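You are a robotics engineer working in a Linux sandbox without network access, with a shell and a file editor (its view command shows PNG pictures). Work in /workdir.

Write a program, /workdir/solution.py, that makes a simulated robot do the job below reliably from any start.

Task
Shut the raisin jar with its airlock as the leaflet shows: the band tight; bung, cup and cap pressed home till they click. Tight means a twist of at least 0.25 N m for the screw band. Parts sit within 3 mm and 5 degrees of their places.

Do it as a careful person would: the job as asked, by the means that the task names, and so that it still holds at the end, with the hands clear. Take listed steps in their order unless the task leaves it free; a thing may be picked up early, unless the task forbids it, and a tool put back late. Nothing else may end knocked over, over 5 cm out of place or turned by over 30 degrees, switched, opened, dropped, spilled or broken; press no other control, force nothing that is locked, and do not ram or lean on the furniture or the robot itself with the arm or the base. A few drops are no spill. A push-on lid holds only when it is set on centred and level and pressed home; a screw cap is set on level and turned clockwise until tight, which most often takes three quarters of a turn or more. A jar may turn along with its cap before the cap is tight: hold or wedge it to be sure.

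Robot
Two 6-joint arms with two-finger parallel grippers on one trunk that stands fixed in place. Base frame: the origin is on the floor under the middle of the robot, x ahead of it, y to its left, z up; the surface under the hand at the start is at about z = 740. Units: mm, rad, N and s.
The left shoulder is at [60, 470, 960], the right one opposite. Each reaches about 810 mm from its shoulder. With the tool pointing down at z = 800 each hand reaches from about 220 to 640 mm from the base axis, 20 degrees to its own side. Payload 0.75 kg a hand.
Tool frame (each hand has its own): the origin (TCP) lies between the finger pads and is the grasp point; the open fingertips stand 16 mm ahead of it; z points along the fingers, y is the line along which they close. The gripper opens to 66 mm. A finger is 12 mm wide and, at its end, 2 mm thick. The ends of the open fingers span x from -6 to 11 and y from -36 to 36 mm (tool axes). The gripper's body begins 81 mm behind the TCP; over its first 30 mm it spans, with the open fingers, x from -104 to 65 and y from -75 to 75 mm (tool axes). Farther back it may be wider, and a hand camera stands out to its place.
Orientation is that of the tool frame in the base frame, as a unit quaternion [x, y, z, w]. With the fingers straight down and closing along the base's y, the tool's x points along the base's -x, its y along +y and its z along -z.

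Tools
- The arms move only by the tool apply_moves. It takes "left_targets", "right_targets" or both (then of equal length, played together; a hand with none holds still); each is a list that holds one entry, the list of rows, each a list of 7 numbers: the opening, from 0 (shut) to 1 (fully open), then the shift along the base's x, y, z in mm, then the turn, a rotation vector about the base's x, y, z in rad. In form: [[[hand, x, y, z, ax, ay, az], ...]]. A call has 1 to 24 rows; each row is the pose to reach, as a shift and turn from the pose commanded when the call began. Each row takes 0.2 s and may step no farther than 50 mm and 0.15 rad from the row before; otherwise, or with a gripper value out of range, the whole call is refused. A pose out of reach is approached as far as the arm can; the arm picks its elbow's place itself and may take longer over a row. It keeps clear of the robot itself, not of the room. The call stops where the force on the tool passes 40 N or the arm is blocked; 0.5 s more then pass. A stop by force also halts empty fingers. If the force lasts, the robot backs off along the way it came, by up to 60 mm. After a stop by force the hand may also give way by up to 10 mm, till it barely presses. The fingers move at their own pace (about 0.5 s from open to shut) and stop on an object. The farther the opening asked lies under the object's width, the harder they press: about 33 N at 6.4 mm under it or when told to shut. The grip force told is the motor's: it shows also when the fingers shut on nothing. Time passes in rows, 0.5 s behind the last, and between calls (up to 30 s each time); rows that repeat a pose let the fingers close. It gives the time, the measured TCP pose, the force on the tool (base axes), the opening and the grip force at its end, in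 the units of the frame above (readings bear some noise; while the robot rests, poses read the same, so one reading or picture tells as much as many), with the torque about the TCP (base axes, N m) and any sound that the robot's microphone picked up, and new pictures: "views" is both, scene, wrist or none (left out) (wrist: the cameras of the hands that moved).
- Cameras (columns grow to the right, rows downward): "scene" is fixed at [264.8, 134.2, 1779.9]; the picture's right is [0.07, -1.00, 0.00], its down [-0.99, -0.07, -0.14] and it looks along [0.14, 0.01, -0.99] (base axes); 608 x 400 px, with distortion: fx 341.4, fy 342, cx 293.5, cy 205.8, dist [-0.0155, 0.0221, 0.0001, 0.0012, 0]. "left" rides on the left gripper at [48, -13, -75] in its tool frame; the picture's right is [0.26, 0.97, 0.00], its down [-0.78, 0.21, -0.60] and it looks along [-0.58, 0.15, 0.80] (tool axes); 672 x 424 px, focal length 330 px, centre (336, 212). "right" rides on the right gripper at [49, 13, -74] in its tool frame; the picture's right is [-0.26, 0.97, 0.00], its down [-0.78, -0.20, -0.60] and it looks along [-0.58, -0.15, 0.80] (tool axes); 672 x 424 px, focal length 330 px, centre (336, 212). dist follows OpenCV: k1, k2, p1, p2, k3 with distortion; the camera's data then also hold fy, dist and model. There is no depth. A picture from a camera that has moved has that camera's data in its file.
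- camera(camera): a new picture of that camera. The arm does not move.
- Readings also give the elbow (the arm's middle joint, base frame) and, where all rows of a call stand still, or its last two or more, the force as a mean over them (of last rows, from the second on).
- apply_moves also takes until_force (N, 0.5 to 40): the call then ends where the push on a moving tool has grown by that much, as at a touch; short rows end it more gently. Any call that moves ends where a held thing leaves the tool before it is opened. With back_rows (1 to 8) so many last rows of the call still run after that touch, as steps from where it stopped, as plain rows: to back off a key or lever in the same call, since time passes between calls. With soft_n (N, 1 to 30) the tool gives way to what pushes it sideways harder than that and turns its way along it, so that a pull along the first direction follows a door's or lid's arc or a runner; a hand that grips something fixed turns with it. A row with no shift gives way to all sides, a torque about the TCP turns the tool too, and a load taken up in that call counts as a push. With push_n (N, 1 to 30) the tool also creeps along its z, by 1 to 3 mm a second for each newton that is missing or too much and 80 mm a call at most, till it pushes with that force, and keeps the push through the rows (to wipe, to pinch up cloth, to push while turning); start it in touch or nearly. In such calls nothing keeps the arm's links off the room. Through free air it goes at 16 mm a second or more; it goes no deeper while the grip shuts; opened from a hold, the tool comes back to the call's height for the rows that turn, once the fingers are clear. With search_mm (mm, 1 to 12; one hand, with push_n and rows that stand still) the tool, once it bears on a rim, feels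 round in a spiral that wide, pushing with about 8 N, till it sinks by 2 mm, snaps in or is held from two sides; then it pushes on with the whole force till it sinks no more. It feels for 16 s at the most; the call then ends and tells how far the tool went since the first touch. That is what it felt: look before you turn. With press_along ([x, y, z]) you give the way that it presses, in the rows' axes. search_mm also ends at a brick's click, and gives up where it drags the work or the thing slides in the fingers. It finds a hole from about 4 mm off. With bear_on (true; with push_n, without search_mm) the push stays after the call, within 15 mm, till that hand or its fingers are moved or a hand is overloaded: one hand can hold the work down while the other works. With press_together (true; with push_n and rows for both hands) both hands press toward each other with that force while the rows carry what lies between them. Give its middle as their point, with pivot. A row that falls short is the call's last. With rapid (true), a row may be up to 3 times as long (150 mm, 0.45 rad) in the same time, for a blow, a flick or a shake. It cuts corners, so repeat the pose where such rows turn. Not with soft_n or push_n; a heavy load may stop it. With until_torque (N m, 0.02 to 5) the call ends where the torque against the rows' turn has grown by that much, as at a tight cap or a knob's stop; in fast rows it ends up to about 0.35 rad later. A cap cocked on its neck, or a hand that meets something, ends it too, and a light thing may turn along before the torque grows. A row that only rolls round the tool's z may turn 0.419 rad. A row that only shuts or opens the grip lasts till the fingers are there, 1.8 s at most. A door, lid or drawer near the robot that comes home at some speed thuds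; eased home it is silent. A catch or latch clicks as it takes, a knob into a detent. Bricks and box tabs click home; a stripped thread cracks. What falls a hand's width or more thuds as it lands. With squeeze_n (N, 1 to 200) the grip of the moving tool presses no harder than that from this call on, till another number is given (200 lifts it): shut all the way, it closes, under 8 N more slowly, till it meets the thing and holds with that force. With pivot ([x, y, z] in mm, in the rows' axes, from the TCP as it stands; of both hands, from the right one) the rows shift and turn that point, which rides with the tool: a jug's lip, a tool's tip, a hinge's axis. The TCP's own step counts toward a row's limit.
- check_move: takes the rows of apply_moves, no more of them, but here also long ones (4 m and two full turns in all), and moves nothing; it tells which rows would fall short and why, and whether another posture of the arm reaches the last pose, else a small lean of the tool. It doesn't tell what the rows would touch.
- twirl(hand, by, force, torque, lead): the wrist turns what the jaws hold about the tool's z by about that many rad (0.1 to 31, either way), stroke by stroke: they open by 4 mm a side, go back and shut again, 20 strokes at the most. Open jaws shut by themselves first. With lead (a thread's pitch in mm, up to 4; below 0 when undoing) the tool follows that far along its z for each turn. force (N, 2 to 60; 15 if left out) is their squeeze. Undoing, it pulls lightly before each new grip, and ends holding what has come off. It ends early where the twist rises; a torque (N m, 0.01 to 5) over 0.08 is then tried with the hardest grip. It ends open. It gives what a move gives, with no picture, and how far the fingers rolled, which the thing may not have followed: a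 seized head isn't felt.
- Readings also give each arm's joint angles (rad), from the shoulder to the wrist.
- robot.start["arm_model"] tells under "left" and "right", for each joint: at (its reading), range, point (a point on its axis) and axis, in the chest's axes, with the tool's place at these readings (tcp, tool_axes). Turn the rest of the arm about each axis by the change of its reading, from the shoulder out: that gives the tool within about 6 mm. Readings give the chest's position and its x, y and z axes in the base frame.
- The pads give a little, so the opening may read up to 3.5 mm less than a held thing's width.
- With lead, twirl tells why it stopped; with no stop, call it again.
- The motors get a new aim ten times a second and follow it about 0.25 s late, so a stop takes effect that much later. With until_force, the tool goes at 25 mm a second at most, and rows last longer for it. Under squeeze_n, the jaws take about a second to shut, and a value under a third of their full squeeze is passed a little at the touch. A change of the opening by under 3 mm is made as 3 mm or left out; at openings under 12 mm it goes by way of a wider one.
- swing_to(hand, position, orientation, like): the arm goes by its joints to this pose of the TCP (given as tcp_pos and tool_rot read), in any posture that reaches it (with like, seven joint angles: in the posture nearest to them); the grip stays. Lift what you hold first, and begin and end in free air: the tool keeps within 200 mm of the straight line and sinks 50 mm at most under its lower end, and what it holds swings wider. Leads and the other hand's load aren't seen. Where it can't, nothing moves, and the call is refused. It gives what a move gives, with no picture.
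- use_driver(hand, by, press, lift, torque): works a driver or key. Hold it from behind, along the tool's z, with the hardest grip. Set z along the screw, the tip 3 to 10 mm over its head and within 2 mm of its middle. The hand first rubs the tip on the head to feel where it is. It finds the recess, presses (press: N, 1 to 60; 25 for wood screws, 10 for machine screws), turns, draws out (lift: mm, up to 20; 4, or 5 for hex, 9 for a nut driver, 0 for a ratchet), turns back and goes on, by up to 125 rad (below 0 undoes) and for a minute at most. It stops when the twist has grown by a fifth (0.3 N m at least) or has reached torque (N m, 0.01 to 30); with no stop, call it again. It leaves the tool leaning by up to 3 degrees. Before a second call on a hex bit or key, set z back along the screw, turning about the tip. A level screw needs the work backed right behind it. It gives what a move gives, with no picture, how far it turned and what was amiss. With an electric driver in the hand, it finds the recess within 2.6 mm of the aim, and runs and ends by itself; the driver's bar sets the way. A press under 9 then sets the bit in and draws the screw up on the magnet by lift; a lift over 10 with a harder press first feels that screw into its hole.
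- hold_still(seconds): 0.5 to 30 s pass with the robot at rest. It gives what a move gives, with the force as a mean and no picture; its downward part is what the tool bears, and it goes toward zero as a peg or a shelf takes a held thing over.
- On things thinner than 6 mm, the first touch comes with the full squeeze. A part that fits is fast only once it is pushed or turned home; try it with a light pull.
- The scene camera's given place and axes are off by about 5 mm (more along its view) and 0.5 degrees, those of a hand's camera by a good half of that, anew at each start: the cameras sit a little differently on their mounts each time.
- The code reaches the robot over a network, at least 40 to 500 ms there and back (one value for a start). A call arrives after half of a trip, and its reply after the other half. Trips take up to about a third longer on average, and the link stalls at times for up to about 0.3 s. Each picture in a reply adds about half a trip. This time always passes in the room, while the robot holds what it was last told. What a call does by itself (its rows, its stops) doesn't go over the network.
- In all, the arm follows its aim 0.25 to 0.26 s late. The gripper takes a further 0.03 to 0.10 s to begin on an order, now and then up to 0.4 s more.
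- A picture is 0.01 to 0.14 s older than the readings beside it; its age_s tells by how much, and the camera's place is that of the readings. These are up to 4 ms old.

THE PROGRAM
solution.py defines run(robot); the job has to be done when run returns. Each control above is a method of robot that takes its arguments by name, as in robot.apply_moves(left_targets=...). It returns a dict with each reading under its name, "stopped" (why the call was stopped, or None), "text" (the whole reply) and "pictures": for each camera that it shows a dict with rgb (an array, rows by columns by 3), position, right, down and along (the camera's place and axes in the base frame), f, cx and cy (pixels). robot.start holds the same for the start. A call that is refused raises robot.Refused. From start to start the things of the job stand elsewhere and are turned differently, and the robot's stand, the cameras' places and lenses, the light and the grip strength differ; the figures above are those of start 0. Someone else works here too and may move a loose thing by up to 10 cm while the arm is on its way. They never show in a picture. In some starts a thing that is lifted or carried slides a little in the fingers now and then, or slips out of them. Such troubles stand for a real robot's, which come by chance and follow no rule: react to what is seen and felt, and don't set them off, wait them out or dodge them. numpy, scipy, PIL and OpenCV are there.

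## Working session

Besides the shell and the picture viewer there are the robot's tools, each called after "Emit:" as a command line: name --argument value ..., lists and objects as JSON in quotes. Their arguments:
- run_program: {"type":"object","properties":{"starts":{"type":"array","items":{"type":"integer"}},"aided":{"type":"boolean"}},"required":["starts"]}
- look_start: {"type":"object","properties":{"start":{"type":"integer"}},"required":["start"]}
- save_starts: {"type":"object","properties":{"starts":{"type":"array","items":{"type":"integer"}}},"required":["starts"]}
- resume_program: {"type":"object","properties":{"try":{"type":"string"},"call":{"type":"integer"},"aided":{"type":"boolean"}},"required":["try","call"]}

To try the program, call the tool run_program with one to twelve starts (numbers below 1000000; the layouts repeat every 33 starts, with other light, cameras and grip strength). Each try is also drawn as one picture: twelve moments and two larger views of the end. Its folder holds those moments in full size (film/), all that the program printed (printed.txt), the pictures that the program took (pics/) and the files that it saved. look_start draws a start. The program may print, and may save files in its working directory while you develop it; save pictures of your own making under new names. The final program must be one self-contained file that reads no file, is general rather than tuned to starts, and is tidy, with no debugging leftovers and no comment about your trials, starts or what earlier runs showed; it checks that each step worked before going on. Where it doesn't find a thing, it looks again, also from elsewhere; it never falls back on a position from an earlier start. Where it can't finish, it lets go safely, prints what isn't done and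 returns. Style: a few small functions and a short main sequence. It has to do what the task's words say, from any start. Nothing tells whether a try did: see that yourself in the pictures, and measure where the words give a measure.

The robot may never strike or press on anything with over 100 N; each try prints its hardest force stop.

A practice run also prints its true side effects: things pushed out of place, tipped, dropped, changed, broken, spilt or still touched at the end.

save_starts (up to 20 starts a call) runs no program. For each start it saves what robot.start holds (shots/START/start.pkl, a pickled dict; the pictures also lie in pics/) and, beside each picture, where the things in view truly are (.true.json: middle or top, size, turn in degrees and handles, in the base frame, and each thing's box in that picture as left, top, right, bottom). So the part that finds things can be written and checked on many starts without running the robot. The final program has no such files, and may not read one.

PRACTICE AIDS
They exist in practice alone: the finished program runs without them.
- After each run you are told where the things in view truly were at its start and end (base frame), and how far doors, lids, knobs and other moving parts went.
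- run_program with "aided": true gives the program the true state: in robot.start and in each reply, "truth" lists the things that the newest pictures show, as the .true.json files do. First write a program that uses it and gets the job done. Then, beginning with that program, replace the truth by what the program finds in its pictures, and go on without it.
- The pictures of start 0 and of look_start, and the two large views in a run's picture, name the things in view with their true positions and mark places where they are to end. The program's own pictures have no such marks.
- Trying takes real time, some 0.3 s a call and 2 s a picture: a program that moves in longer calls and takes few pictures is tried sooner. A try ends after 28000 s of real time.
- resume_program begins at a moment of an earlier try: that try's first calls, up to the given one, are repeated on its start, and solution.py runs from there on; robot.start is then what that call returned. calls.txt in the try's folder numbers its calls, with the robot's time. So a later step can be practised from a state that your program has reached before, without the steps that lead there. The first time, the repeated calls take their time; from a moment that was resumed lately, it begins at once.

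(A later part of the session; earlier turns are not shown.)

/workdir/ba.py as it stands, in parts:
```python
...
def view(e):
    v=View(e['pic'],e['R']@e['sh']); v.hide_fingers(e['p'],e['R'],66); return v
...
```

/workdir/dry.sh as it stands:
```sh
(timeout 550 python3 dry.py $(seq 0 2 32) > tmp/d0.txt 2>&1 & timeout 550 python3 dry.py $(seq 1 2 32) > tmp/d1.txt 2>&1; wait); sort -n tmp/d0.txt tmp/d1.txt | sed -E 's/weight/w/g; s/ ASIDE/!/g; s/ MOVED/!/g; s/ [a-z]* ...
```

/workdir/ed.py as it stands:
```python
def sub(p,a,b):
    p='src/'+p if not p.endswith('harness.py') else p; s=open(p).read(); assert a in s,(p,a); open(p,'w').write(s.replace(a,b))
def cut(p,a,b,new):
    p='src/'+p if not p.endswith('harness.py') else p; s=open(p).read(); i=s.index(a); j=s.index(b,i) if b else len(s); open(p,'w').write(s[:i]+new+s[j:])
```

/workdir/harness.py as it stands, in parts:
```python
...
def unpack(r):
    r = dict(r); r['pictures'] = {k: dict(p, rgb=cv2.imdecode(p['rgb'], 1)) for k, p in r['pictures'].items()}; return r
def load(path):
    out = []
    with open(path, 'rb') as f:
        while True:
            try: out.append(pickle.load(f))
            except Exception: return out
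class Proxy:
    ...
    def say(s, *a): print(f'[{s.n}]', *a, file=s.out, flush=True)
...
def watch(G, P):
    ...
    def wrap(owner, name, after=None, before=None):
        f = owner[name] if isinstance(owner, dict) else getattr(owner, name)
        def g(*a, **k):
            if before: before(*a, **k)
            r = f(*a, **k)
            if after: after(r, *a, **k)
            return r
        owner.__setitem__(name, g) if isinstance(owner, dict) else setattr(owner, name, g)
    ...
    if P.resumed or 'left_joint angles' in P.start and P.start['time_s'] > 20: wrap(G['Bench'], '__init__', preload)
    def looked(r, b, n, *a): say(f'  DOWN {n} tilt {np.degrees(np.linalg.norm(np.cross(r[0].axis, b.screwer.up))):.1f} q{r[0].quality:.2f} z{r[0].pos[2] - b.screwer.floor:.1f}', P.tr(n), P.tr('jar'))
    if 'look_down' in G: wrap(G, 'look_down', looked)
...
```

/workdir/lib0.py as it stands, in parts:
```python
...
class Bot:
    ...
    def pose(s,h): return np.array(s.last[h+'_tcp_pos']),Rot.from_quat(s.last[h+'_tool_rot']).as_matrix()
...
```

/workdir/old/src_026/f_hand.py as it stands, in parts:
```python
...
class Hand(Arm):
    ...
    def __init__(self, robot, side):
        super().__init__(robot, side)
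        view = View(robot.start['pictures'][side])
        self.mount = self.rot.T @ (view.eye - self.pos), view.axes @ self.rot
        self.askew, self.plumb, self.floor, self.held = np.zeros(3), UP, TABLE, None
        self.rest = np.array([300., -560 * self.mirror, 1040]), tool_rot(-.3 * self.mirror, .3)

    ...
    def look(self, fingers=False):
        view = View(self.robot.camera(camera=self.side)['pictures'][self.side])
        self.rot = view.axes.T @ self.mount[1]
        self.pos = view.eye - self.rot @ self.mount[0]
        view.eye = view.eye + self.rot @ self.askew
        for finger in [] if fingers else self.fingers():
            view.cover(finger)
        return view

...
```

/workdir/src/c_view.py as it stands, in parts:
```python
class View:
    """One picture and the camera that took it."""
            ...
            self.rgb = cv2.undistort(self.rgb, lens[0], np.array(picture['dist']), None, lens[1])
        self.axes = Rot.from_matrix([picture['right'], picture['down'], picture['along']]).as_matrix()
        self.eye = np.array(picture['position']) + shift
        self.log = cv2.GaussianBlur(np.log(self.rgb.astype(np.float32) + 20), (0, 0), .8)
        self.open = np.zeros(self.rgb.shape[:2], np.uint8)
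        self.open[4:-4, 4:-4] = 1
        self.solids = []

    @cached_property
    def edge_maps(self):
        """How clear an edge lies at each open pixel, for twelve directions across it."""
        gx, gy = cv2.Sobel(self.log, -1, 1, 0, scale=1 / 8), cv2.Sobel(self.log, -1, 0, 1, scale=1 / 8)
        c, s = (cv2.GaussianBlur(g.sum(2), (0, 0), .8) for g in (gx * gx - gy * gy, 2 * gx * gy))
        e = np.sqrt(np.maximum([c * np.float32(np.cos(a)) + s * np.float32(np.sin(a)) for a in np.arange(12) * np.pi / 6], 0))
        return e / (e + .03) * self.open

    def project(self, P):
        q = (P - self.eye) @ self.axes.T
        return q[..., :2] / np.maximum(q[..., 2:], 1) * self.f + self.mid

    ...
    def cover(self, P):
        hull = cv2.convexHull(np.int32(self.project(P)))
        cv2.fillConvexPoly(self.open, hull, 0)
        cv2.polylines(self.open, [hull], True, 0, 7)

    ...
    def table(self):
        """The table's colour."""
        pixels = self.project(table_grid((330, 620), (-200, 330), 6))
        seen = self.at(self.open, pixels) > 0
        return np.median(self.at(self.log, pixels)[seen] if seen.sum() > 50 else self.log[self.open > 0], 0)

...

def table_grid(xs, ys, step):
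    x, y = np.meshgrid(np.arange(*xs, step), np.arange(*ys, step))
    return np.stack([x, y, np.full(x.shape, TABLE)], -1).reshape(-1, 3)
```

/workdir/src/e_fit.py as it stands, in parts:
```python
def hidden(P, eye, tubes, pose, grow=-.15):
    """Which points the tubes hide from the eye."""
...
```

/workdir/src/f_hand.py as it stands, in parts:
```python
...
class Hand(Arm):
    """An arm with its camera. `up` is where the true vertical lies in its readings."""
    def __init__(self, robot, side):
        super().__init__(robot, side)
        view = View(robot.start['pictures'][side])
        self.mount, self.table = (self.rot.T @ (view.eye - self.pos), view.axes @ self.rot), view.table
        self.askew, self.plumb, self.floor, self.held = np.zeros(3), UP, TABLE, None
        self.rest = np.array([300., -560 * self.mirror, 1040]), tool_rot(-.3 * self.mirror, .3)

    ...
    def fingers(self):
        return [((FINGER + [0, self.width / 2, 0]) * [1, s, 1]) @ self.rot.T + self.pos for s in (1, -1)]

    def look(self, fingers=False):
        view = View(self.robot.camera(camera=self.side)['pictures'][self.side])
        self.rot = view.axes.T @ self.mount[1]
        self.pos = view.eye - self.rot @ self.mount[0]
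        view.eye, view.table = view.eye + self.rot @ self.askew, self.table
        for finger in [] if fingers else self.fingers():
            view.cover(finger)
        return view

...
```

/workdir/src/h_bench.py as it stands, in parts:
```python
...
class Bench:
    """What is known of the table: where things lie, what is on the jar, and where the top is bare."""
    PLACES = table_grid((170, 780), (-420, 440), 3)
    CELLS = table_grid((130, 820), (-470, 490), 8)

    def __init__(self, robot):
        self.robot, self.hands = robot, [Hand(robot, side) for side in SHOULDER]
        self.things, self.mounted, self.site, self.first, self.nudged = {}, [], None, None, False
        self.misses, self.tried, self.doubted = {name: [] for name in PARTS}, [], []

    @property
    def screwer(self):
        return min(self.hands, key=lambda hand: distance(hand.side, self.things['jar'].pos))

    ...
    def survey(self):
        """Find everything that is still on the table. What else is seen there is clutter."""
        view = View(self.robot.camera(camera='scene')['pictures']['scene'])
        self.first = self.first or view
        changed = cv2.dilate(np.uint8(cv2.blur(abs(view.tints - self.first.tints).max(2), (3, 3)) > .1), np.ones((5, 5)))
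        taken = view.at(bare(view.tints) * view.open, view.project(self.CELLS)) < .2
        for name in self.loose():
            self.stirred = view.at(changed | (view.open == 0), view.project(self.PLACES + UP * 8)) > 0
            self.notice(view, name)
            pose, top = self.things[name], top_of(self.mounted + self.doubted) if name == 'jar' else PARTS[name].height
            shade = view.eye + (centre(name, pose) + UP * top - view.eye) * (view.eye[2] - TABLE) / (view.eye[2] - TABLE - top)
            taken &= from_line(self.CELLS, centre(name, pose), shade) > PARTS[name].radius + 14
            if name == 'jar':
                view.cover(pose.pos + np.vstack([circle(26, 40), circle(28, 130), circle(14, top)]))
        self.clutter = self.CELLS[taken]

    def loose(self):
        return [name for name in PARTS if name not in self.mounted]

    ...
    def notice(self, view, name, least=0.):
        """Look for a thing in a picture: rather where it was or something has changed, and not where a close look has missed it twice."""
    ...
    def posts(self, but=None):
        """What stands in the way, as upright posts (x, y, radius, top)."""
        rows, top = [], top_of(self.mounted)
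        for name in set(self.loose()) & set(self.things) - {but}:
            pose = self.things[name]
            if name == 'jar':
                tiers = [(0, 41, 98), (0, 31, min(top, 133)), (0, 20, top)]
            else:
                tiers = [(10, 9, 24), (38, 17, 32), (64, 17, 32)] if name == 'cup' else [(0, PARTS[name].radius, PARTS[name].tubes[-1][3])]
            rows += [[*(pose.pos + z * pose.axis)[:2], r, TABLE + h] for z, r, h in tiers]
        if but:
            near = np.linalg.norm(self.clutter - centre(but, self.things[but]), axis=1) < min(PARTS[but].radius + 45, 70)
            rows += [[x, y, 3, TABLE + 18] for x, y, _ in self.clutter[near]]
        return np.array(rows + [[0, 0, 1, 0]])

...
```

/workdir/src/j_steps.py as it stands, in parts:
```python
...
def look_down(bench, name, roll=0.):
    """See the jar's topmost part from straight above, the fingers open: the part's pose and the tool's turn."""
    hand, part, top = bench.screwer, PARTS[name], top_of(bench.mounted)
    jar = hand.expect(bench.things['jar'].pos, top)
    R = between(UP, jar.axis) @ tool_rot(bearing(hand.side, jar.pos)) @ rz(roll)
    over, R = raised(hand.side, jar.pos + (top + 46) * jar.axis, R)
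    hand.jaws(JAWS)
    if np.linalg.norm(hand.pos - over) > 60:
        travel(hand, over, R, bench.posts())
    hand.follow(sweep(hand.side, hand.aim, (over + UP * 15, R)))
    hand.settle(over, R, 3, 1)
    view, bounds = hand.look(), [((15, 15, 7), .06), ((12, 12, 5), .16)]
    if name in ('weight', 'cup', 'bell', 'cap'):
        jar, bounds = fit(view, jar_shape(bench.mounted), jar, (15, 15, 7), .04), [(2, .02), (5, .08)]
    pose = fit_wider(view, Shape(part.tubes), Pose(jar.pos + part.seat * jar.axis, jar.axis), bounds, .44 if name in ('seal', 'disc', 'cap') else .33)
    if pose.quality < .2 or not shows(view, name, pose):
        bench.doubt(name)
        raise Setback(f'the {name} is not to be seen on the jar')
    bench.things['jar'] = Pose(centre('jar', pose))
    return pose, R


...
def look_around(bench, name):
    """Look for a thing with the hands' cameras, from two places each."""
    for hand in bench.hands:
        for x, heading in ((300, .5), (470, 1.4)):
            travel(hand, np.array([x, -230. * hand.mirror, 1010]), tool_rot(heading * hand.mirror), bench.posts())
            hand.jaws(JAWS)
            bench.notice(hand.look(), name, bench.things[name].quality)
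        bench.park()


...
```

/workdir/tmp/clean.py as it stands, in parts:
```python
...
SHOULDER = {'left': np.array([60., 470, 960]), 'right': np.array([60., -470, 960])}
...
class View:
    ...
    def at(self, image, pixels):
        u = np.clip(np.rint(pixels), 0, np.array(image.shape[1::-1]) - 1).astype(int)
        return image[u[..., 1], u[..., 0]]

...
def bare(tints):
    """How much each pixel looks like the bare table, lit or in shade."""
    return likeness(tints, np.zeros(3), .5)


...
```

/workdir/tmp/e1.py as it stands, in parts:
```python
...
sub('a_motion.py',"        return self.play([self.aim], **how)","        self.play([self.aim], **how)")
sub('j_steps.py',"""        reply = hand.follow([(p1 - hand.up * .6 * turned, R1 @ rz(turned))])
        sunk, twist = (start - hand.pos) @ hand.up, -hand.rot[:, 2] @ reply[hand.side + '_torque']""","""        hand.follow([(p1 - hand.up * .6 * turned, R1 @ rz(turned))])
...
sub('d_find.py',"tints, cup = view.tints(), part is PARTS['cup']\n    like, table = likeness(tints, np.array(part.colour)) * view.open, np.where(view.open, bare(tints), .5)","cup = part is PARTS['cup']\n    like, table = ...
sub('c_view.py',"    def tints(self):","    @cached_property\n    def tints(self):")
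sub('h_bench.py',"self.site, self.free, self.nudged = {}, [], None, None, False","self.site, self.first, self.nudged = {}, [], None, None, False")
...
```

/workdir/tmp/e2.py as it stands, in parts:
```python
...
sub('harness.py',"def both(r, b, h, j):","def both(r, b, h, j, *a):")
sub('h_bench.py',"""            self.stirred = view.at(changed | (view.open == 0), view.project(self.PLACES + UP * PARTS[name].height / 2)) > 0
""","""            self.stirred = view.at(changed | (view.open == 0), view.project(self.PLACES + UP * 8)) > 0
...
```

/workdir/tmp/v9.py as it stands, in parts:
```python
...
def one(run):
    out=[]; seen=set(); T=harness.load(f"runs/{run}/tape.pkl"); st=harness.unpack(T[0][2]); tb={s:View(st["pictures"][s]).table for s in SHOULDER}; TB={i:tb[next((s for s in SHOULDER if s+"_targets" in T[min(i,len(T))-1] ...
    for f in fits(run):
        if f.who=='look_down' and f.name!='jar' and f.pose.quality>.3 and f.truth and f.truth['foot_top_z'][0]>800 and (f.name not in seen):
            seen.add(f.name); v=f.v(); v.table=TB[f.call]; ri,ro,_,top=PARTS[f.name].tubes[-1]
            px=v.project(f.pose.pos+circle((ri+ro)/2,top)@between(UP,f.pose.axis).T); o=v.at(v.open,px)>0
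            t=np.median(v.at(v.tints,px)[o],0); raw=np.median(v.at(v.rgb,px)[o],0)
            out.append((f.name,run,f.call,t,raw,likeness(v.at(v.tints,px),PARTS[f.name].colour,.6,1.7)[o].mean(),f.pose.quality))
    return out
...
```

Emit:
run_program --starts '[13]' --aided true

```text
start 13: the program ran to its end; ended at 34 s after 141 calls; force stops 0; side effects: none; picture: runs/029_start13/film.png
truly, at the start (base frame, mm): raisin jar middle [395.0, 4.0, 799.0], turned -149.0 degrees; stoneware weight middle [290.0, 19.0, 752.0], turned 7.0 degrees; jar seal middle [296.0, 132.0, 745.0], turned -46.0 degrees; lid disc middle [515.0, 130.0, 750.0], turned 47.0 degrees; airlock bell middle [358.0, 247.0, 755.0], turned -129.0 degrees; screw band middle [406.0, -141.0, 750.0], turned -160.0 degrees; bored bung middle [314.0, 204.0, 749.0], turned -167.0 degrees; airlock cup middle [570.0, -3.0, 756.0], turned 65.0 degrees; vent cap middle [213.0, 34.0, 746.0], turned 145.0 degrees; salt pack middle [395.0, 325.0, 748.0], turned 5.0 degrees; dried starter pack middle [285.0, 325.0, 748.0], turned -4.0 degrees; airlock block middle [490.0, -120.0, 750.0], turned -90.0 degrees; malt tin middle [495.0, 330.0, 748.0], turned -90.0 degrees; brown mailer right inner wall middle [351.0, 429.0, 741.0], turned to -0.0 degrees (shut 90.0, open 0.0); brown mailer right wall top middle [351.0, 462.0, 741.0], turned to -0.0 degrees (shut 90.0, open 0.0); brown mailer right outer wall middle [351.0, 496.0, 741.0], turned to -0.0 degrees (shut 90.0, open 0.0)
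truly, at the end (base frame, mm): raisin jar middle [395.0, 4.0, 799.0], turned -149.0 degrees; stoneware weight middle [290.0, 19.0, 752.0], turned 7.0 degrees; jar seal middle [296.0, 132.0, 745.0], turned -46.0 degrees; lid disc middle [515.0, 130.0, 750.0], turned 47.0 degrees; airlock bell middle [358.0, 247.0, 755.0], turned -129.0 degrees; screw band middle [406.0, -141.0, 750.0], turned -160.0 degrees; bored bung middle [314.0, 204.0, 749.0], turned -167.0 degrees; airlock cup middle [570.0, -3.0, 756.0], turned 65.0 degrees; vent cap middle [213.0, 34.0, 746.0], turned 145.0 degrees; airlock block middle [490.0, -120.0, 750.0], turned -90.0 degrees; salt pack middle [395.0, 325.0, 748.0], turned 5.0 degrees; dried starter pack middle [285.0, 325.0, 748.0], turned -4.0 degrees; malt tin middle [495.0, 330.0, 748.0], turned -90.0 degrees; brown mailer right inner wall middle [351.0, 429.0, 741.0], turned to -0.0 degrees (shut 90.0, open 0.0); brown mailer right wall top middle [351.0, 462.0, 741.0], turned to -0.0 degrees (shut 90.0, open 0.0); brown mailer right outer wall middle [351.0, 496.0, 741.0], turned to -0.0 degrees (shut 90.0, open 0.0)
truly, parts that move: brown mailer right inner wall turns from 90 (shut) to 0 (open) degrees: -0 at the start, -0 to -0 on the way, -0 at the end; brown mailer right wall top turns from 90 (shut) to 0 (open) degrees: -0 at the start, -0 to -0 on the way, -0 at the end; brown mailer right outer wall turns from 90 (shut) to 0 (open) degrees: -0 at the start, -0 to -0 on the way, -0 at the end
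```

```bash
cd /workdir && cut -c1-330 runs/029_start13/out.txt | awk 'NR<3 || !/^\{/' | cut -c1-260
```

```text
{'stopped': None, 'text': "right hand would fall short: row 2 (row 2: the arm would meet the robot's body; short by 6.0 mm and 0.0 rad; no clear posture reaches the last pose from here; it does with the tool turned by [-0.192, 0.192, 0.0] rad about the base ax
{'stopped': None, 'text': 'every row is in reach', 'every row is in reach': '', 'pictures': {}}
0 775 0 0 204.375 right hand would fall short: row 2 (row 2: the arm would meet the robot's body; short by 4.0 mm and 0.0 rad; no clear posture reaches the last pose from here; it does with the tool turned by [-0.192, 
0 775 1.57 0 237.1875 right hand would fall short: row 2 (row 2: the arm would meet the robot's body; short by 3.0 mm and 0.0 rad; no clear posture reaches the last pose from here; it does with the tool turned by [-0.192, 
0 775 3.0 0 213.125 right hand would fall short: row 2 (row 2: the arm would meet the robot's body; short by 4.0 mm and 0.0 rad; no clear posture reaches the last pose from here; it does with the tool turned by [-0.262, 
0 775 1.57 0.5 250.3125 right hand would fall short: row 2 (row 2: the arm would meet the robot's body; short by 4.0 mm and 0.0 rad; no clear posture reaches the last pose from here; it does with the tool turned by [-0.262, 
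-150 775 0 0 204.375 right hand would fall short: row 2 (row 2: the arm would meet the robot's body; short by 4.0 mm and 0.0 rad; no clear posture reaches the last pose from here; it does with the tool turned by [-0.192, 
-150 775 1.57 0 237.1875 right hand would fall short: row 2 (row 2: the arm would meet the robot's body; short by 3.0 mm and 0.0 rad; no clear posture reaches the last pose from here; it does with the tool turned by [-0.192, 
-150 775 3.0 0 213.125 right hand would fall short: row 2 (row 2: the arm would meet the robot's body; short by 4.0 mm and 0.0 rad; no clear posture reaches the last pose from here; it does with the tool turned by [-0.262, 
-150 775 1.57 0.5 250.3125 right hand would fall short: row 2 (row 2: the arm would meet the robot's body; short by 4.0 mm and 0.0 rad; no clear posture reaches the last pose from here; it does with the tool turned by [-0.262, 
-300 775 0 0 204.375 right hand would fall short: row 2 (row 2: the arm would meet the robot's body; short by 4.0 mm and 0.0 rad; no clear posture reaches the last pose from here; it does with the tool turned by [-0.192, 
-300 775 1.57 0 237.1875 right hand would fall short: row 2 (row 2: the arm would meet the robot's body; short by 3.0 mm and 0.0 rad; no clear posture reaches the last pose from here; it does with the tool turned by [-0.192, 
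-300 775 3.0 0 213.125 right hand would fall short: row 2 (row 2: the arm would meet the robot's body; short by 4.0 mm and 0.0 rad; no clear posture reaches the last pose from here; it does with the tool turned by [-0.262, 
-300 775 1.57 0.5 250.3125 right hand would fall short: row 2 (row 2: the arm would meet the robot's body; short by 4.0 mm and 0.0 rad; no clear posture reaches the last pose from here; it does with the tool turned by [-0.262, 
0 850 0 0 186.875 right hand would fall short: row 2 (row 2: the arm would meet the robot's body; short by 3.0 mm and 0.0 rad; no clear posture reaches the last pose from here; it does with the tool turned by [0.0, -0.
0 850 1.57 0 210.9375 right hand would fall short: row 2 (row 2: the arm would meet the robot's body; short by 5.0 mm and 0.0 rad; no clear posture reaches the last pose from here; it does with the tool turned by [-0.192, 
0 850 3.0 0 184.6875 right hand would fall short: row 2 (row 2: the arm would meet the robot's body; short by 5.0 mm and 0.0 rad; no clear posture reaches the last pose from here; it does with the tool turned by [-0.035, 
0 850 1.57 0.5 210.9375 right hand would fall short: row 2 (row 2: the arm would meet the robot's body; short by 5.0 mm and 0.0 rad; no clear posture reaches the last pose from here; it does with the tool turned by [-0.192, 
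0 950 0 0 62.1875 
0 950 1.57 0 62.1875 
0 950 3.0 0 62.1875 
0 950 1.57 0.5 62.1875 
```

```bash
cd /workdir && python - <<'E'
from ed import *
sub('h_bench.py',"        return np.array(rows + [[0, 0, 1, 0]])","        return np.array(rows + [self.TRUNK])")
sub('h_bench.py',"    CELLS = table_grid((130, 820), (-470, 490), 8)\n","    CELLS = table_grid((130, 820), (-470, 490), 8)\n    TRUNK = [163 - 1e5, 0, 1e5, 835]\n")
sub('f_hand.py',"        self.mount, self.table =","        for finger in self.fingers():\n            view.cover(finger)\n        self.mount, self.table =")
E
./build.sh dev; sed -i 's/x0-285/x0-300/' dry.py; sed -i 's/tb={s:View(st\["pictures"\]\[s\]).table for s in SHOULDER}/tb={s:Hand(type("R",(),{"start":st})(),s).table for s in SHOULDER}/' tmp/v9.py; python tmp/v9.py | grep -v "^    "; bash dry.sh | grep -E "FAIL|LOOP|^13 |^16 |Error"
```

```text
weight 22 (-0.12, -0.32, 0.12) min [-0.22 -0.36  0.03] med [-0.13 -0.34  0.12] max [ 0.52 -0.32  0.14] like [0.45 0.97 0.98] q [0.31 0.32 0.42]
seal 27 (-0.29, 0.41, -0.3) min [-0.54  0.45 -0.53] med [-0.41  0.49 -0.4 ] max [ 0.33  0.5  -0.35] like [0.31 0.7  0.77] q [0.34 0.44 0.56]
disc 27 (0.18, -0.08, 0.16) min [ 0.1  -0.1   0.08] med [ 0.25 -0.09  0.17] max [ 0.98 -0.07  0.19] like [0.34 0.96 0.98] q [0.45 0.49 0.54]
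band 25 (-0.3, 0.06, -0.36) min [-0.44  0.01 -0.48] med [-0.21  0.05 -0.38] max [ 0.52  0.08 -0.35] like [0.34 0.63 0.76] q [0.38 0.38 0.41]
bung 23 (-0.87, -0.07, 0.17) min [-1.03 -0.11  0.14] med [-0.9  -0.1   0.22] max [-0.11 -0.07  0.25] like [0.46 0.8  0.86] q [0.34 0.6  0.66]
cup 13 (0.04, -0.125, 0.2) min [-0.16 -0.1   0.12] med [-0.01 -0.09  0.15] max [ 0.2  -0.08  0.17] like [0.84 0.86 0.89] q [0.31 0.33 0.39]
bell 11 (-0.28, -0.66, 0.55) min [-0.58 -0.86  0.53] med [-0.35 -0.79  0.58] max [-0.21 -0.68  0.6 ] like [0.82 0.84 0.89] q [0.33 0.34 0.44]
cap 12 (-0.5, 0.78, 0.13) min [-0.8  -0.07  0.12] med [-0.56  0.84  0.13] max [-0.28  0.86  0.16] like [0.27 0.81 0.93] q [0.45 0.57 0.68]
13 jar:l0! cup:r39/h48>51 3s
16 band:r8! jar:r24! cup:l0/h48>90 cap:l24 4s
```

```bash
cd /workdir && python - <<'E'
from lib import *
np.set_printoptions(precision=2)
N=[]
for i in range(36):
    st=pickle.load(open(f'shots/{i}/start.pkl','rb')); row=[]
    for s in ('left','right','scene'):
        v=View(st['pictures'][s])
        if s!='scene':
            for f in Hand(type("R",(),{"start":st})(),s).fingers(): v.cover(f)
        px=v.project(table_grid((330,620),(-200,330),6)); L=v.at(v.log,px)[v.at(v.open,px)>0]
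        Q=np.percentile(L,[50,70,85],0); row.append(np.c_[Q.mean(1),Q[:,0]-Q[:,1],Q[:,2]-Q[:,1]])
        if Q[2].mean()-Q[0].mean()>.2: print(i,s,len(L),Q.mean(1))
    N.append(row)
N=np.array(N); print('70-50',np.median(N[:,:,1]-N[:,:,0],0),'85-50',np.median(N[:,:,2]-N[:,:,0],0),sep='\n')
E
```

```text
1 scene 4361 [4.8  5.04 5.12]
3 scene 4361 [5.01 5.21 5.25]
14 scene 4361 [4.94 5.14 5.18]
16 scene 4361 [4.74 5.09 5.17]
21 scene 4361 [4.93 5.13 5.21]
24 scene 4361 [4.93 5.06 5.13]
25 right 879 [4.83 4.96 5.06]
30 scene 4361 [4.85 5.1  5.18]
32 scene 4361 [4.84 4.95 5.05]
70-50
[[ 0.05 -0.    0.  ]
 [ 0.05 -0.    0.  ]
 [ 0.08 -0.    0.  ]]
85-50
[[ 0.08 -0.    0.01]
 [ 0.1  -0.    0.01]
 [ 0.14 -0.    0.01]]
```

```bash
cd /workdir && python - <<'E'
from lib import *
import glob
np.set_printoptions(precision=2)
ims=[]
for f in sorted(glob.glob('runs/02[456]*/tape.pkl')):
    st=harness.unpack(pickle.load(open(f,'rb'))[2]); t={s:Hand(type("R",(),{"start":st})(),s).table.mean() for s in SHOULDER}; sc=View(st['pictures']['scene']).table.mean()
    if min(t.values())<sc-.4: print(f,t,sc); ims+=[st['pictures'][s]['rgb'] for s in SHOULDER]
cv2.imwrite('tmp/s.png',cv2.resize(np.hstack(ims[:2]),None,fx=.6,fy=.6)[...,::-1])
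E
```

```text
runs/025_start42/tape.pkl {'left': np.float32(5.3904853), 'right': np.float32(4.4374413)} 5.2471747
runs/026_start42/tape.pkl {'left': np.float32(5.3904853), 'right': np.float32(4.4374413)} 5.2471747
```

View /workdir/tmp/s.png

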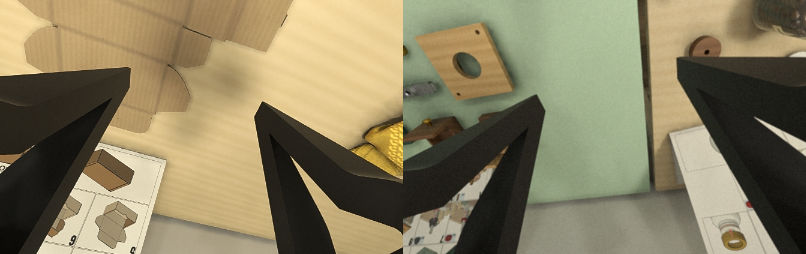

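```bash
cd /workdir && python - <<'E'
from ed import *
cut('c_view.py','''    @cached_property
    def table''','def table_grid','''    def tint(self, places):
        """Work out each pixel's brightness, redness and blueness against the table's, as it shows at these places."""
        pixels = self.project(places)
        seen = self.at(self.open, pixels) > 0
        d = self.log - np.median(self.at(self.log, pixels)[seen] if seen.sum() > 20 else self.log[self.open > 0], 0)
        self.tints = np.dstack([d.mean(2), d[..., 0] - d[..., 1], d[..., 2] - d[..., 1]])
        return self


''')
sub('f_hand.py',"        for finger in self.fingers():\n            view.cover(finger)\n        self.mount, self.table = (self.rot.T @ (view.eye - self.pos), view.axes @ self.rot), view.table\n","        self.mount = self.rot.T @ (view.eye - self.pos), view.axes @ self.rot\n")
sub('f_hand.py',"        view.eye, view.table = view.eye + self.rot @ self.askew, self.table\n","        view.eye = view.eye + self.rot @ self.askew\n")
sub('h_bench.py',"['pictures']['scene'])\n","['pictures']['scene']).tint(table_grid((330, 620), (-200, 330), 6))\n")
sub('h_bench.py',"""        taken = view.at(bare(view.tints) * view.open, view.project(self.CELLS)) < .2
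""","""        taken = view.at(bare(view.tints) * view.open, view.project(self.CELLS)) < .2
        self.free = self.CELLS[~taken]
""")
sub('h_bench.py',"""    def loose(self):""","""    def look(self, hand):
        \"\"\"A picture from a hand, with its colours set against the bare table's.\"\"\"
        view = hand.look()
        return view.tint(self.free[~hidden(self.free, view.eye, [(0, 55, 0, 130)], self.things['jar'])])

    def loose(self):""")
sub('j_steps.py',"view, bounds = hand.look(), [((15, 15, 7), .06)","view, bounds = bench.look(hand), [((15, 15, 7), .06)")
sub('j_steps.py',"bench.notice(hand.look(), name,","bench.notice(bench.look(hand), name,")
sub('harness.py',"    def looked(r, b, n, *a): say(f'  DOWN {n}","    def shown(r, v, n, pose):\n        ri, ro, _, top = G['PARTS'][n].tubes[-1]; px = v.project(pose.pos + G['circle']((ri + ro) / 2, top) @ G['between'](G['UP'], pose.axis).T); o = v.at(v.open, px) > 0\n        say(f'  shows {n} {r}', np.median(v.at(v.tints, px)[o], 0).round(2).tolist(), f\"like{G['likeness'](v.at(v.tints, px), G['PARTS'][n].colour, .6, 1.7)[o].mean():.2f}\")\n    wrap(G, 'shows', shown)\n    def looked(r, b, n, *a): say(f'  DOWN {n}")
E
./build.sh dev; cat sm.py
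```

```text
"""sm.py RUNPREFIX : one line per try"""
import sys,glob,re
SEAT=dict(weight=832,seal=852,disc=855,band=846,bung=867,cup=871,bell=913,cap=938)
for f in sum((sorted(glob.glob(f'runs/{a}*/out.txt')) for a in sys.argv[1:]),[]):
    L=open(f).read().splitlines(); end=L[-1]; P={m[0]:tuple(map(float,m[1:])) for m in re.findall(r'<(\w+) (-?\d+),(-?\d+) z(-?\d+)-(-?\d+) yaw-?\d+ tilt(\d+)>',end)}
    bad=[f"{n}({P[n][2]:.0f},t{P[n][4]:.0f})" if n in P else n for n,z in SEAT.items() if n not in P or abs(P[n][2]-z)>1.5 or P[n][4]>4]
    t=[m for l in L for m in re.findall(r' t(\d+)\.\d',l)]
    print(f[5:-8],'OK' if not bad else 'BAD '+' '.join(bad[:3]),f"t{t[-1] if t else ''}",'snaps',sum('snap' in l for l in L),'strokes',sum('stroke ->' in l for l in L),'|',' ; '.join(re.sub(r'\] SETBACK (the |stopped in row \d+ )?',' ',l)[1:48] for l in L if 'SETBACK' in l or 'Error' in l)[:330])
```

Emit:
run_program --starts '[41,43,56,57,58,59,60,61,62,63,64,65]' --aided true

```text
start 41: the program ran to its end; ended at 1094 s after 654 calls; force stops 0; side effects: none; picture: runs/030_start41/film.png
truly, at the start (base frame, mm): raisin jar middle [625.0, 129.0, 799.0], turned -92.0 degrees; stoneware weight middle [606.0, 13.0, 752.0], turned 5.0 degrees; jar seal middle [395.0, 220.0, 745.0], turned 35.0 degrees; lid disc middle [513.0, 160.0, 750.0], turned -9.0 degrees; airlock bell middle [433.0, -180.0, 755.0], turned 61.0 degrees; screw band middle [511.0, -129.0, 750.0], turned -83.0 degrees; bored bung middle [412.0, -51.0, 749.0], turned -133.0 degrees; airlock cup middle [524.0, 22.0, 756.0], turned 97.0 degrees; vent cap middle [349.0, -138.0, 746.0], turned 78.0 degrees; airlock block middle [590.0, -120.0, 750.0], turned -90.0 degrees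; dried starter pack middle [385.0, 325.0, 748.0], turned -4.0 degrees; salt pack middle [495.0, 325.0, 748.0], turned 5.0 degrees
truly, at the end (base frame, mm): raisin jar middle [322.0, 100.0, 799.0], turned 154.0 degrees; lid disc middle [322.0, 100.0, 866.0], turned -119.0 degrees; screw band middle [322.0, 100.0, 857.0], turned -8.0 degrees; bored bung middle [322.0, 100.0, 876.0], turned -131.0 degrees; airlock cup middle [322.0, 100.0, 909.0], turned 52.0 degrees; vent cap middle [322.0, 100.0, 944.0], turned 74.0 degrees; brown mailer right front ear middle [370.0, 508.0, 741.0], turned to -0.0 degrees (shut 90.0, open 0.0); brown mailer front wall middle [369.0, 620.0, 741.0], turned to 0.0 degrees (shut 90.0, open 0.0); brown mailer middle [451.0, 620.0, 741.0], turned -90.0 degrees; brown mailer right outer wall middle [451.0, 496.0, 741.0], turned to -0.0 degrees (shut 90.0, open 0.0); brown mailer right wall top middle [451.0, 462.0, 741.0], turned to -0.0 degrees (shut 90.0, open 0.0); brown mailer left front ear middle [370.0, 733.0, 741.0], turned to -0.0 degrees (shut 90.0, open 0.0); brown mailer right inner wall middle [451.0, 429.0, 741.0], turned to -0.0 degrees (shut 90.0, open 0.0); mill deck middle [540.0, -542.0, 758.0], turned -90.0 degrees; brown mailer left outer wall middle [451.0, 744.0, 741.0], turned to -0.0 degrees (shut 90.0, open 0.0); brown mailer right back ear middle [531.0, 508.0, 741.0], turned to 0.0 degrees (shut 90.0, open 0.0)
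truly, parts that move: brown mailer right front ear turns from 90 (shut) to 0 (open) degrees: -0 at the start, -0 to -0 on the way, -0 at the end; brown mailer front wall turns from 90 (shut) to 0 (open) degrees: 0 at the start, 0 to 0 on the way, 0 at the end; brown mailer right outer wall turns from 90 (shut) to 0 (open) degrees: -0 at the start, -0 to -0 on the way, -0 at the end; brown mailer right wall top turns from 90 (shut) to 0 (open) degrees: -0 at the start, -0 to -0 on the way, -0 at the end; brown mailer left front ear turns from 90 (shut) to 0 (open) degrees: -0 at the start, -0 to -0 on the way, -0 at the end; brown mailer right inner wall turns from 90 (shut) to 0 (open) degrees: -0 at the start, -0 to -0 on the way, -0 at the end; brown mailer right back ear turns from 90 (shut) to 0 (open) degrees: 0 at the start, 0 to 0 on the way, 0 at the end; brown mailer right lid wing turns from 90 (shut) to 0 (open) degrees: 0 at the start, 0 to 0 on the way, 0 at the end

start 43: the program ran to its end; ended at 979 s after 518 calls; force stops 0; side effects: none; picture: runs/030_start43/film.png
truly, at the start (base frame, mm): raisin jar middle [395.0, -172.0, 799.0], turned 60.0 degrees; stoneware weight middle [288.0, -137.0, 752.0], turned -28.0 degrees; jar seal middle [479.0, -4.0, 745.0], turned 12.0 degrees; lid disc middle [297.0, 12.0, 750.0], turned 105.0 degrees; airlock bell middle [529.0, 111.0, 755.0], turned 22.0 degrees; screw band middle [344.0, -292.0, 750.0], turned -49.0 degrees; bored bung middle [423.0, -75.0, 749.0], turned 83.0 degrees; airlock cup middle [461.0, -295.0, 756.0], turned -77.0 degrees; vent cap middle [623.0, -83.0, 746.0], turned 78.0 degrees; dried starter pack middle [335.0, 175.0, 748.0], turned -4.0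 degrees; salt pack middle [445.0, 175.0, 748.0], turned 5.0 degrees; brown mailer right inner wall middle [401.0, 279.0, 741.0], turned to -0.0 degrees (shut 90.0, open 0.0); malt tin middle [545.0, 180.0, 748.0], turned -90.0 degrees; brown mailer right wall top middle [401.0, 312.0, 741.0], turned to -0.0 degrees (shut 90.0, open 0.0); brown mailer right outer wall middle [401.0, 346.0, 741.0], turned to -0.0 degrees (shut 90.0, open 0.0); brown mailer right front ear middle [320.0, 358.0, 741.0], turned to -0.0 degrees (shut 90.0, open 0.0)
truly, at the end (base frame, mm): raisin jar middle [391.0, -190.0, 799.0], turned 6.0 degrees; lid disc middle [390.0, -191.0, 866.0], turned 39.0 degrees; airlock bell middle [529.0, 111.0, 755.0], turned 22.0 degrees; screw band middle [391.0, -190.0, 857.0], turned 95.0 degrees; bored bung middle [390.0, -191.0, 876.0], turned 50.0 degrees; airlock cup middle [445.0, -208.0, 756.0], turned -3.0 degrees; vent cap middle [623.0, -83.0, 746.0], turned 78.0 degrees; brown mailer left front ear middle [320.0, 582.0, 741.0], turned to -0.0 degrees (shut 90.0, open 0.0); brown mailer left outer wall middle [401.0, 594.0, 741.0], turned to -0.0 degrees (shut 90.0, open 0.0); brown mailer left wall top middle [401.0, 628.0, 741.0], turned to -0.0 degrees (shut 90.0, open 0.0); brown mailer middle [401.0, 470.0, 741.0], turned -90.0 degrees; brown mailer left inner wall middle [401.0, 661.0, 741.0], turned to -0.0 degrees (shut 90.0, open 0.0); brown mailer left back ear middle [482.0, 582.0, 741.0], turned to 0.0 degrees (shut 90.0, open 0.0); brown mailer back wall middle [483.0, 470.0, 741.0], turned to -0.0 degrees (shut 90.0, open 0.0); mill deck middle [490.0, -693.0, 758.0], turned -90.0 degrees; brown mailer left lid wing middle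 [563.0, 574.0, 741.0], turned to 0.0 degrees (shut 90.0, open 0.0)
truly, parts that move: brown mailer right inner wall turns from 90 (shut) to 0 (open) degrees: -0 at the start, -0 to -0 on the way, -0 at the end; brown mailer right wall top turns from 90 (shut) to 0 (open) degrees: -0 at the start, -0 to -0 on the way, -0 at the end; brown mailer right outer wall turns from 90 (shut) to 0 (open) degrees: -0 at the start, -0 to -0 on the way, -0 at the end; brown mailer right front ear turns from 90 (shut) to 0 (open) degrees: -0 at the start, -0 to -0 on the way, -0 at the end; brown mailer front wall turns from 90 (shut) to 0 (open) degrees: 0 at the start, 0 to 0 on the way, 0 at the end; brown mailer left outer wall turns from 90 (shut) to 0 (open) degrees: -0 at the start, -0 to -0 on the way, -0 at the end; brown mailer left back ear turns from 90 (shut) to 0 (open) degrees: 0 at the start, 0 to 0 on the way, 0 at the end; brown mailer back wall turns from 90 (shut) to 0 (open) degrees: -0 at the start, -0 to -0 on the way, -0 at the end
the jar is not where it was
the jar is not where it was
the jar is not where it was
the cup cannot be reached
the cup cannot be reached
the cup cannot be reached
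the cup cannot be reached
the cup cannot be reached
Not done: cup, bell, cap

start 56: the program ran to its end; ended at 1001 s after 609 calls; force stops 0; side effects: none; picture: runs/030_start56/film.png
truly, at the start (base frame, mm): raisin jar middle [553.0, -89.0, 799.0], turned -106.0 degrees; stoneware weight middle [378.0, -226.0, 752.0], turned 15.0 degrees; jar seal middle [506.0, 38.0, 745.0], turned -67.0 degrees; lid disc middle [593.0, 25.0, 750.0], turned 174.0 degrees; airlock bell middle [446.0, -227.0, 755.0], turned 57.0 degrees; screw band middle [454.0, -329.0, 750.0], turned 88.0 degrees; bored bung middle [353.0, -10.0, 749.0], turned -28.0 degrees; airlock cup middle [601.0, -225.0, 756.0], turned 50.0 degrees; vent cap middle [377.0, -313.0, 746.0], turned 167.0 degrees; dried starter pack middle [385.0, 175.0, 748.0], turned -4.0 degrees; airlock block middle [590.0, -270.0, 750.0], turned -90.0 degrees; salt pack middle [495.0, 175.0, 748.0], turned 5.0 degrees; brown mailer right inner wall middle [451.0, 279.0, 741.0], turned to -0.0 degrees (shut 90.0, open 0.0)
truly, at the end (base frame, mm): raisin jar middle [359.0, -127.0, 799.0], turned 176.0 degrees; stoneware weight middle [361.0, -127.0, 844.0], turned -56.0 degrees; jar seal middle [359.0, -128.0, 857.0], turned -160.0 degrees; lid disc middle [359.0, -128.0, 866.0], turned 79.0 degrees; screw band middle [359.0, -127.0, 857.0], turned 136.0 degrees; airlock cup middle [359.0, -128.0, 909.0], turned -83.0 degrees; vent cap middle [359.0, -128.0, 944.0], turned 168.0 degrees; brown mailer left front ear middle [370.0, 582.0, 741.0], turned to -0.0 degrees (shut 90.0, open 0.0); brown mailer front wall middle [369.0, 470.0, 741.0], turned to 0.0 degrees (shut 90.0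, open 0.0); brown mailer left outer wall middle [451.0, 594.0, 741.0], turned to -0.0 degrees (shut 90.0, open 0.0); brown mailer left wall top middle [451.0, 628.0, 741.0], turned to -0.0 degrees (shut 90.0, open 0.0); brown mailer left inner wall middle [451.0, 661.0, 741.0], turned to -0.0 degrees (shut 90.0, open 0.0); brown mailer middle [451.0, 470.0, 741.0], turned -90.0 degrees; brown mailer right front ear middle [370.0, 358.0, 741.0], turned to -0.0 degrees (shut 90.0, open 0.0); brown mailer left back ear middle [532.0, 582.0, 741.0], turned to 0.0 degrees (shut 90.0, open 0.0); mill deck middle [540.0, -693.0, 758.0], turned -90.0 degrees
truly, parts that move: brown mailer right inner wall turns from 90 (shut) to 0 (open) degrees: -0 at the start, -0 to -0 on the way, -0 at the end; brown mailer left front ear turns from 90 (shut) to 0 (open) degrees: -0 at the start, -0 to -0 on the way, -0 at the end; brown mailer front wall turns from 90 (shut) to 0 (open) degrees: 0 at the start, 0 to 0 on the way, 0 at the end; brown mailer left outer wall turns from 90 (shut) to 0 (open) degrees: -0 at the start, -0 to -0 on the way, -0 at the end; brown mailer left wall top turns from 90 (shut) to 0 (open) degrees: -0 at the start, -0 to -0 on the way, -0 at the end; brown mailer left inner wall turns from 90 (shut) to 0 (open) degrees: -0 at the start, -0 to -0 on the way, -0 at the end; brown mailer right front ear turns from 90 (shut) to 0 (open) degrees: -0 at the start, -0 to -0 on the way, -0 at the end; brown mailer right wall top turns from 90 (shut) to 0 (open) degrees: -0 at the start, -0 to -0 on the way, -0 at the end

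start 57: the program ran to its end; ended at 1001 s after 636 calls; force stops 0; side effects: none; picture: runs/030_start57/film.png
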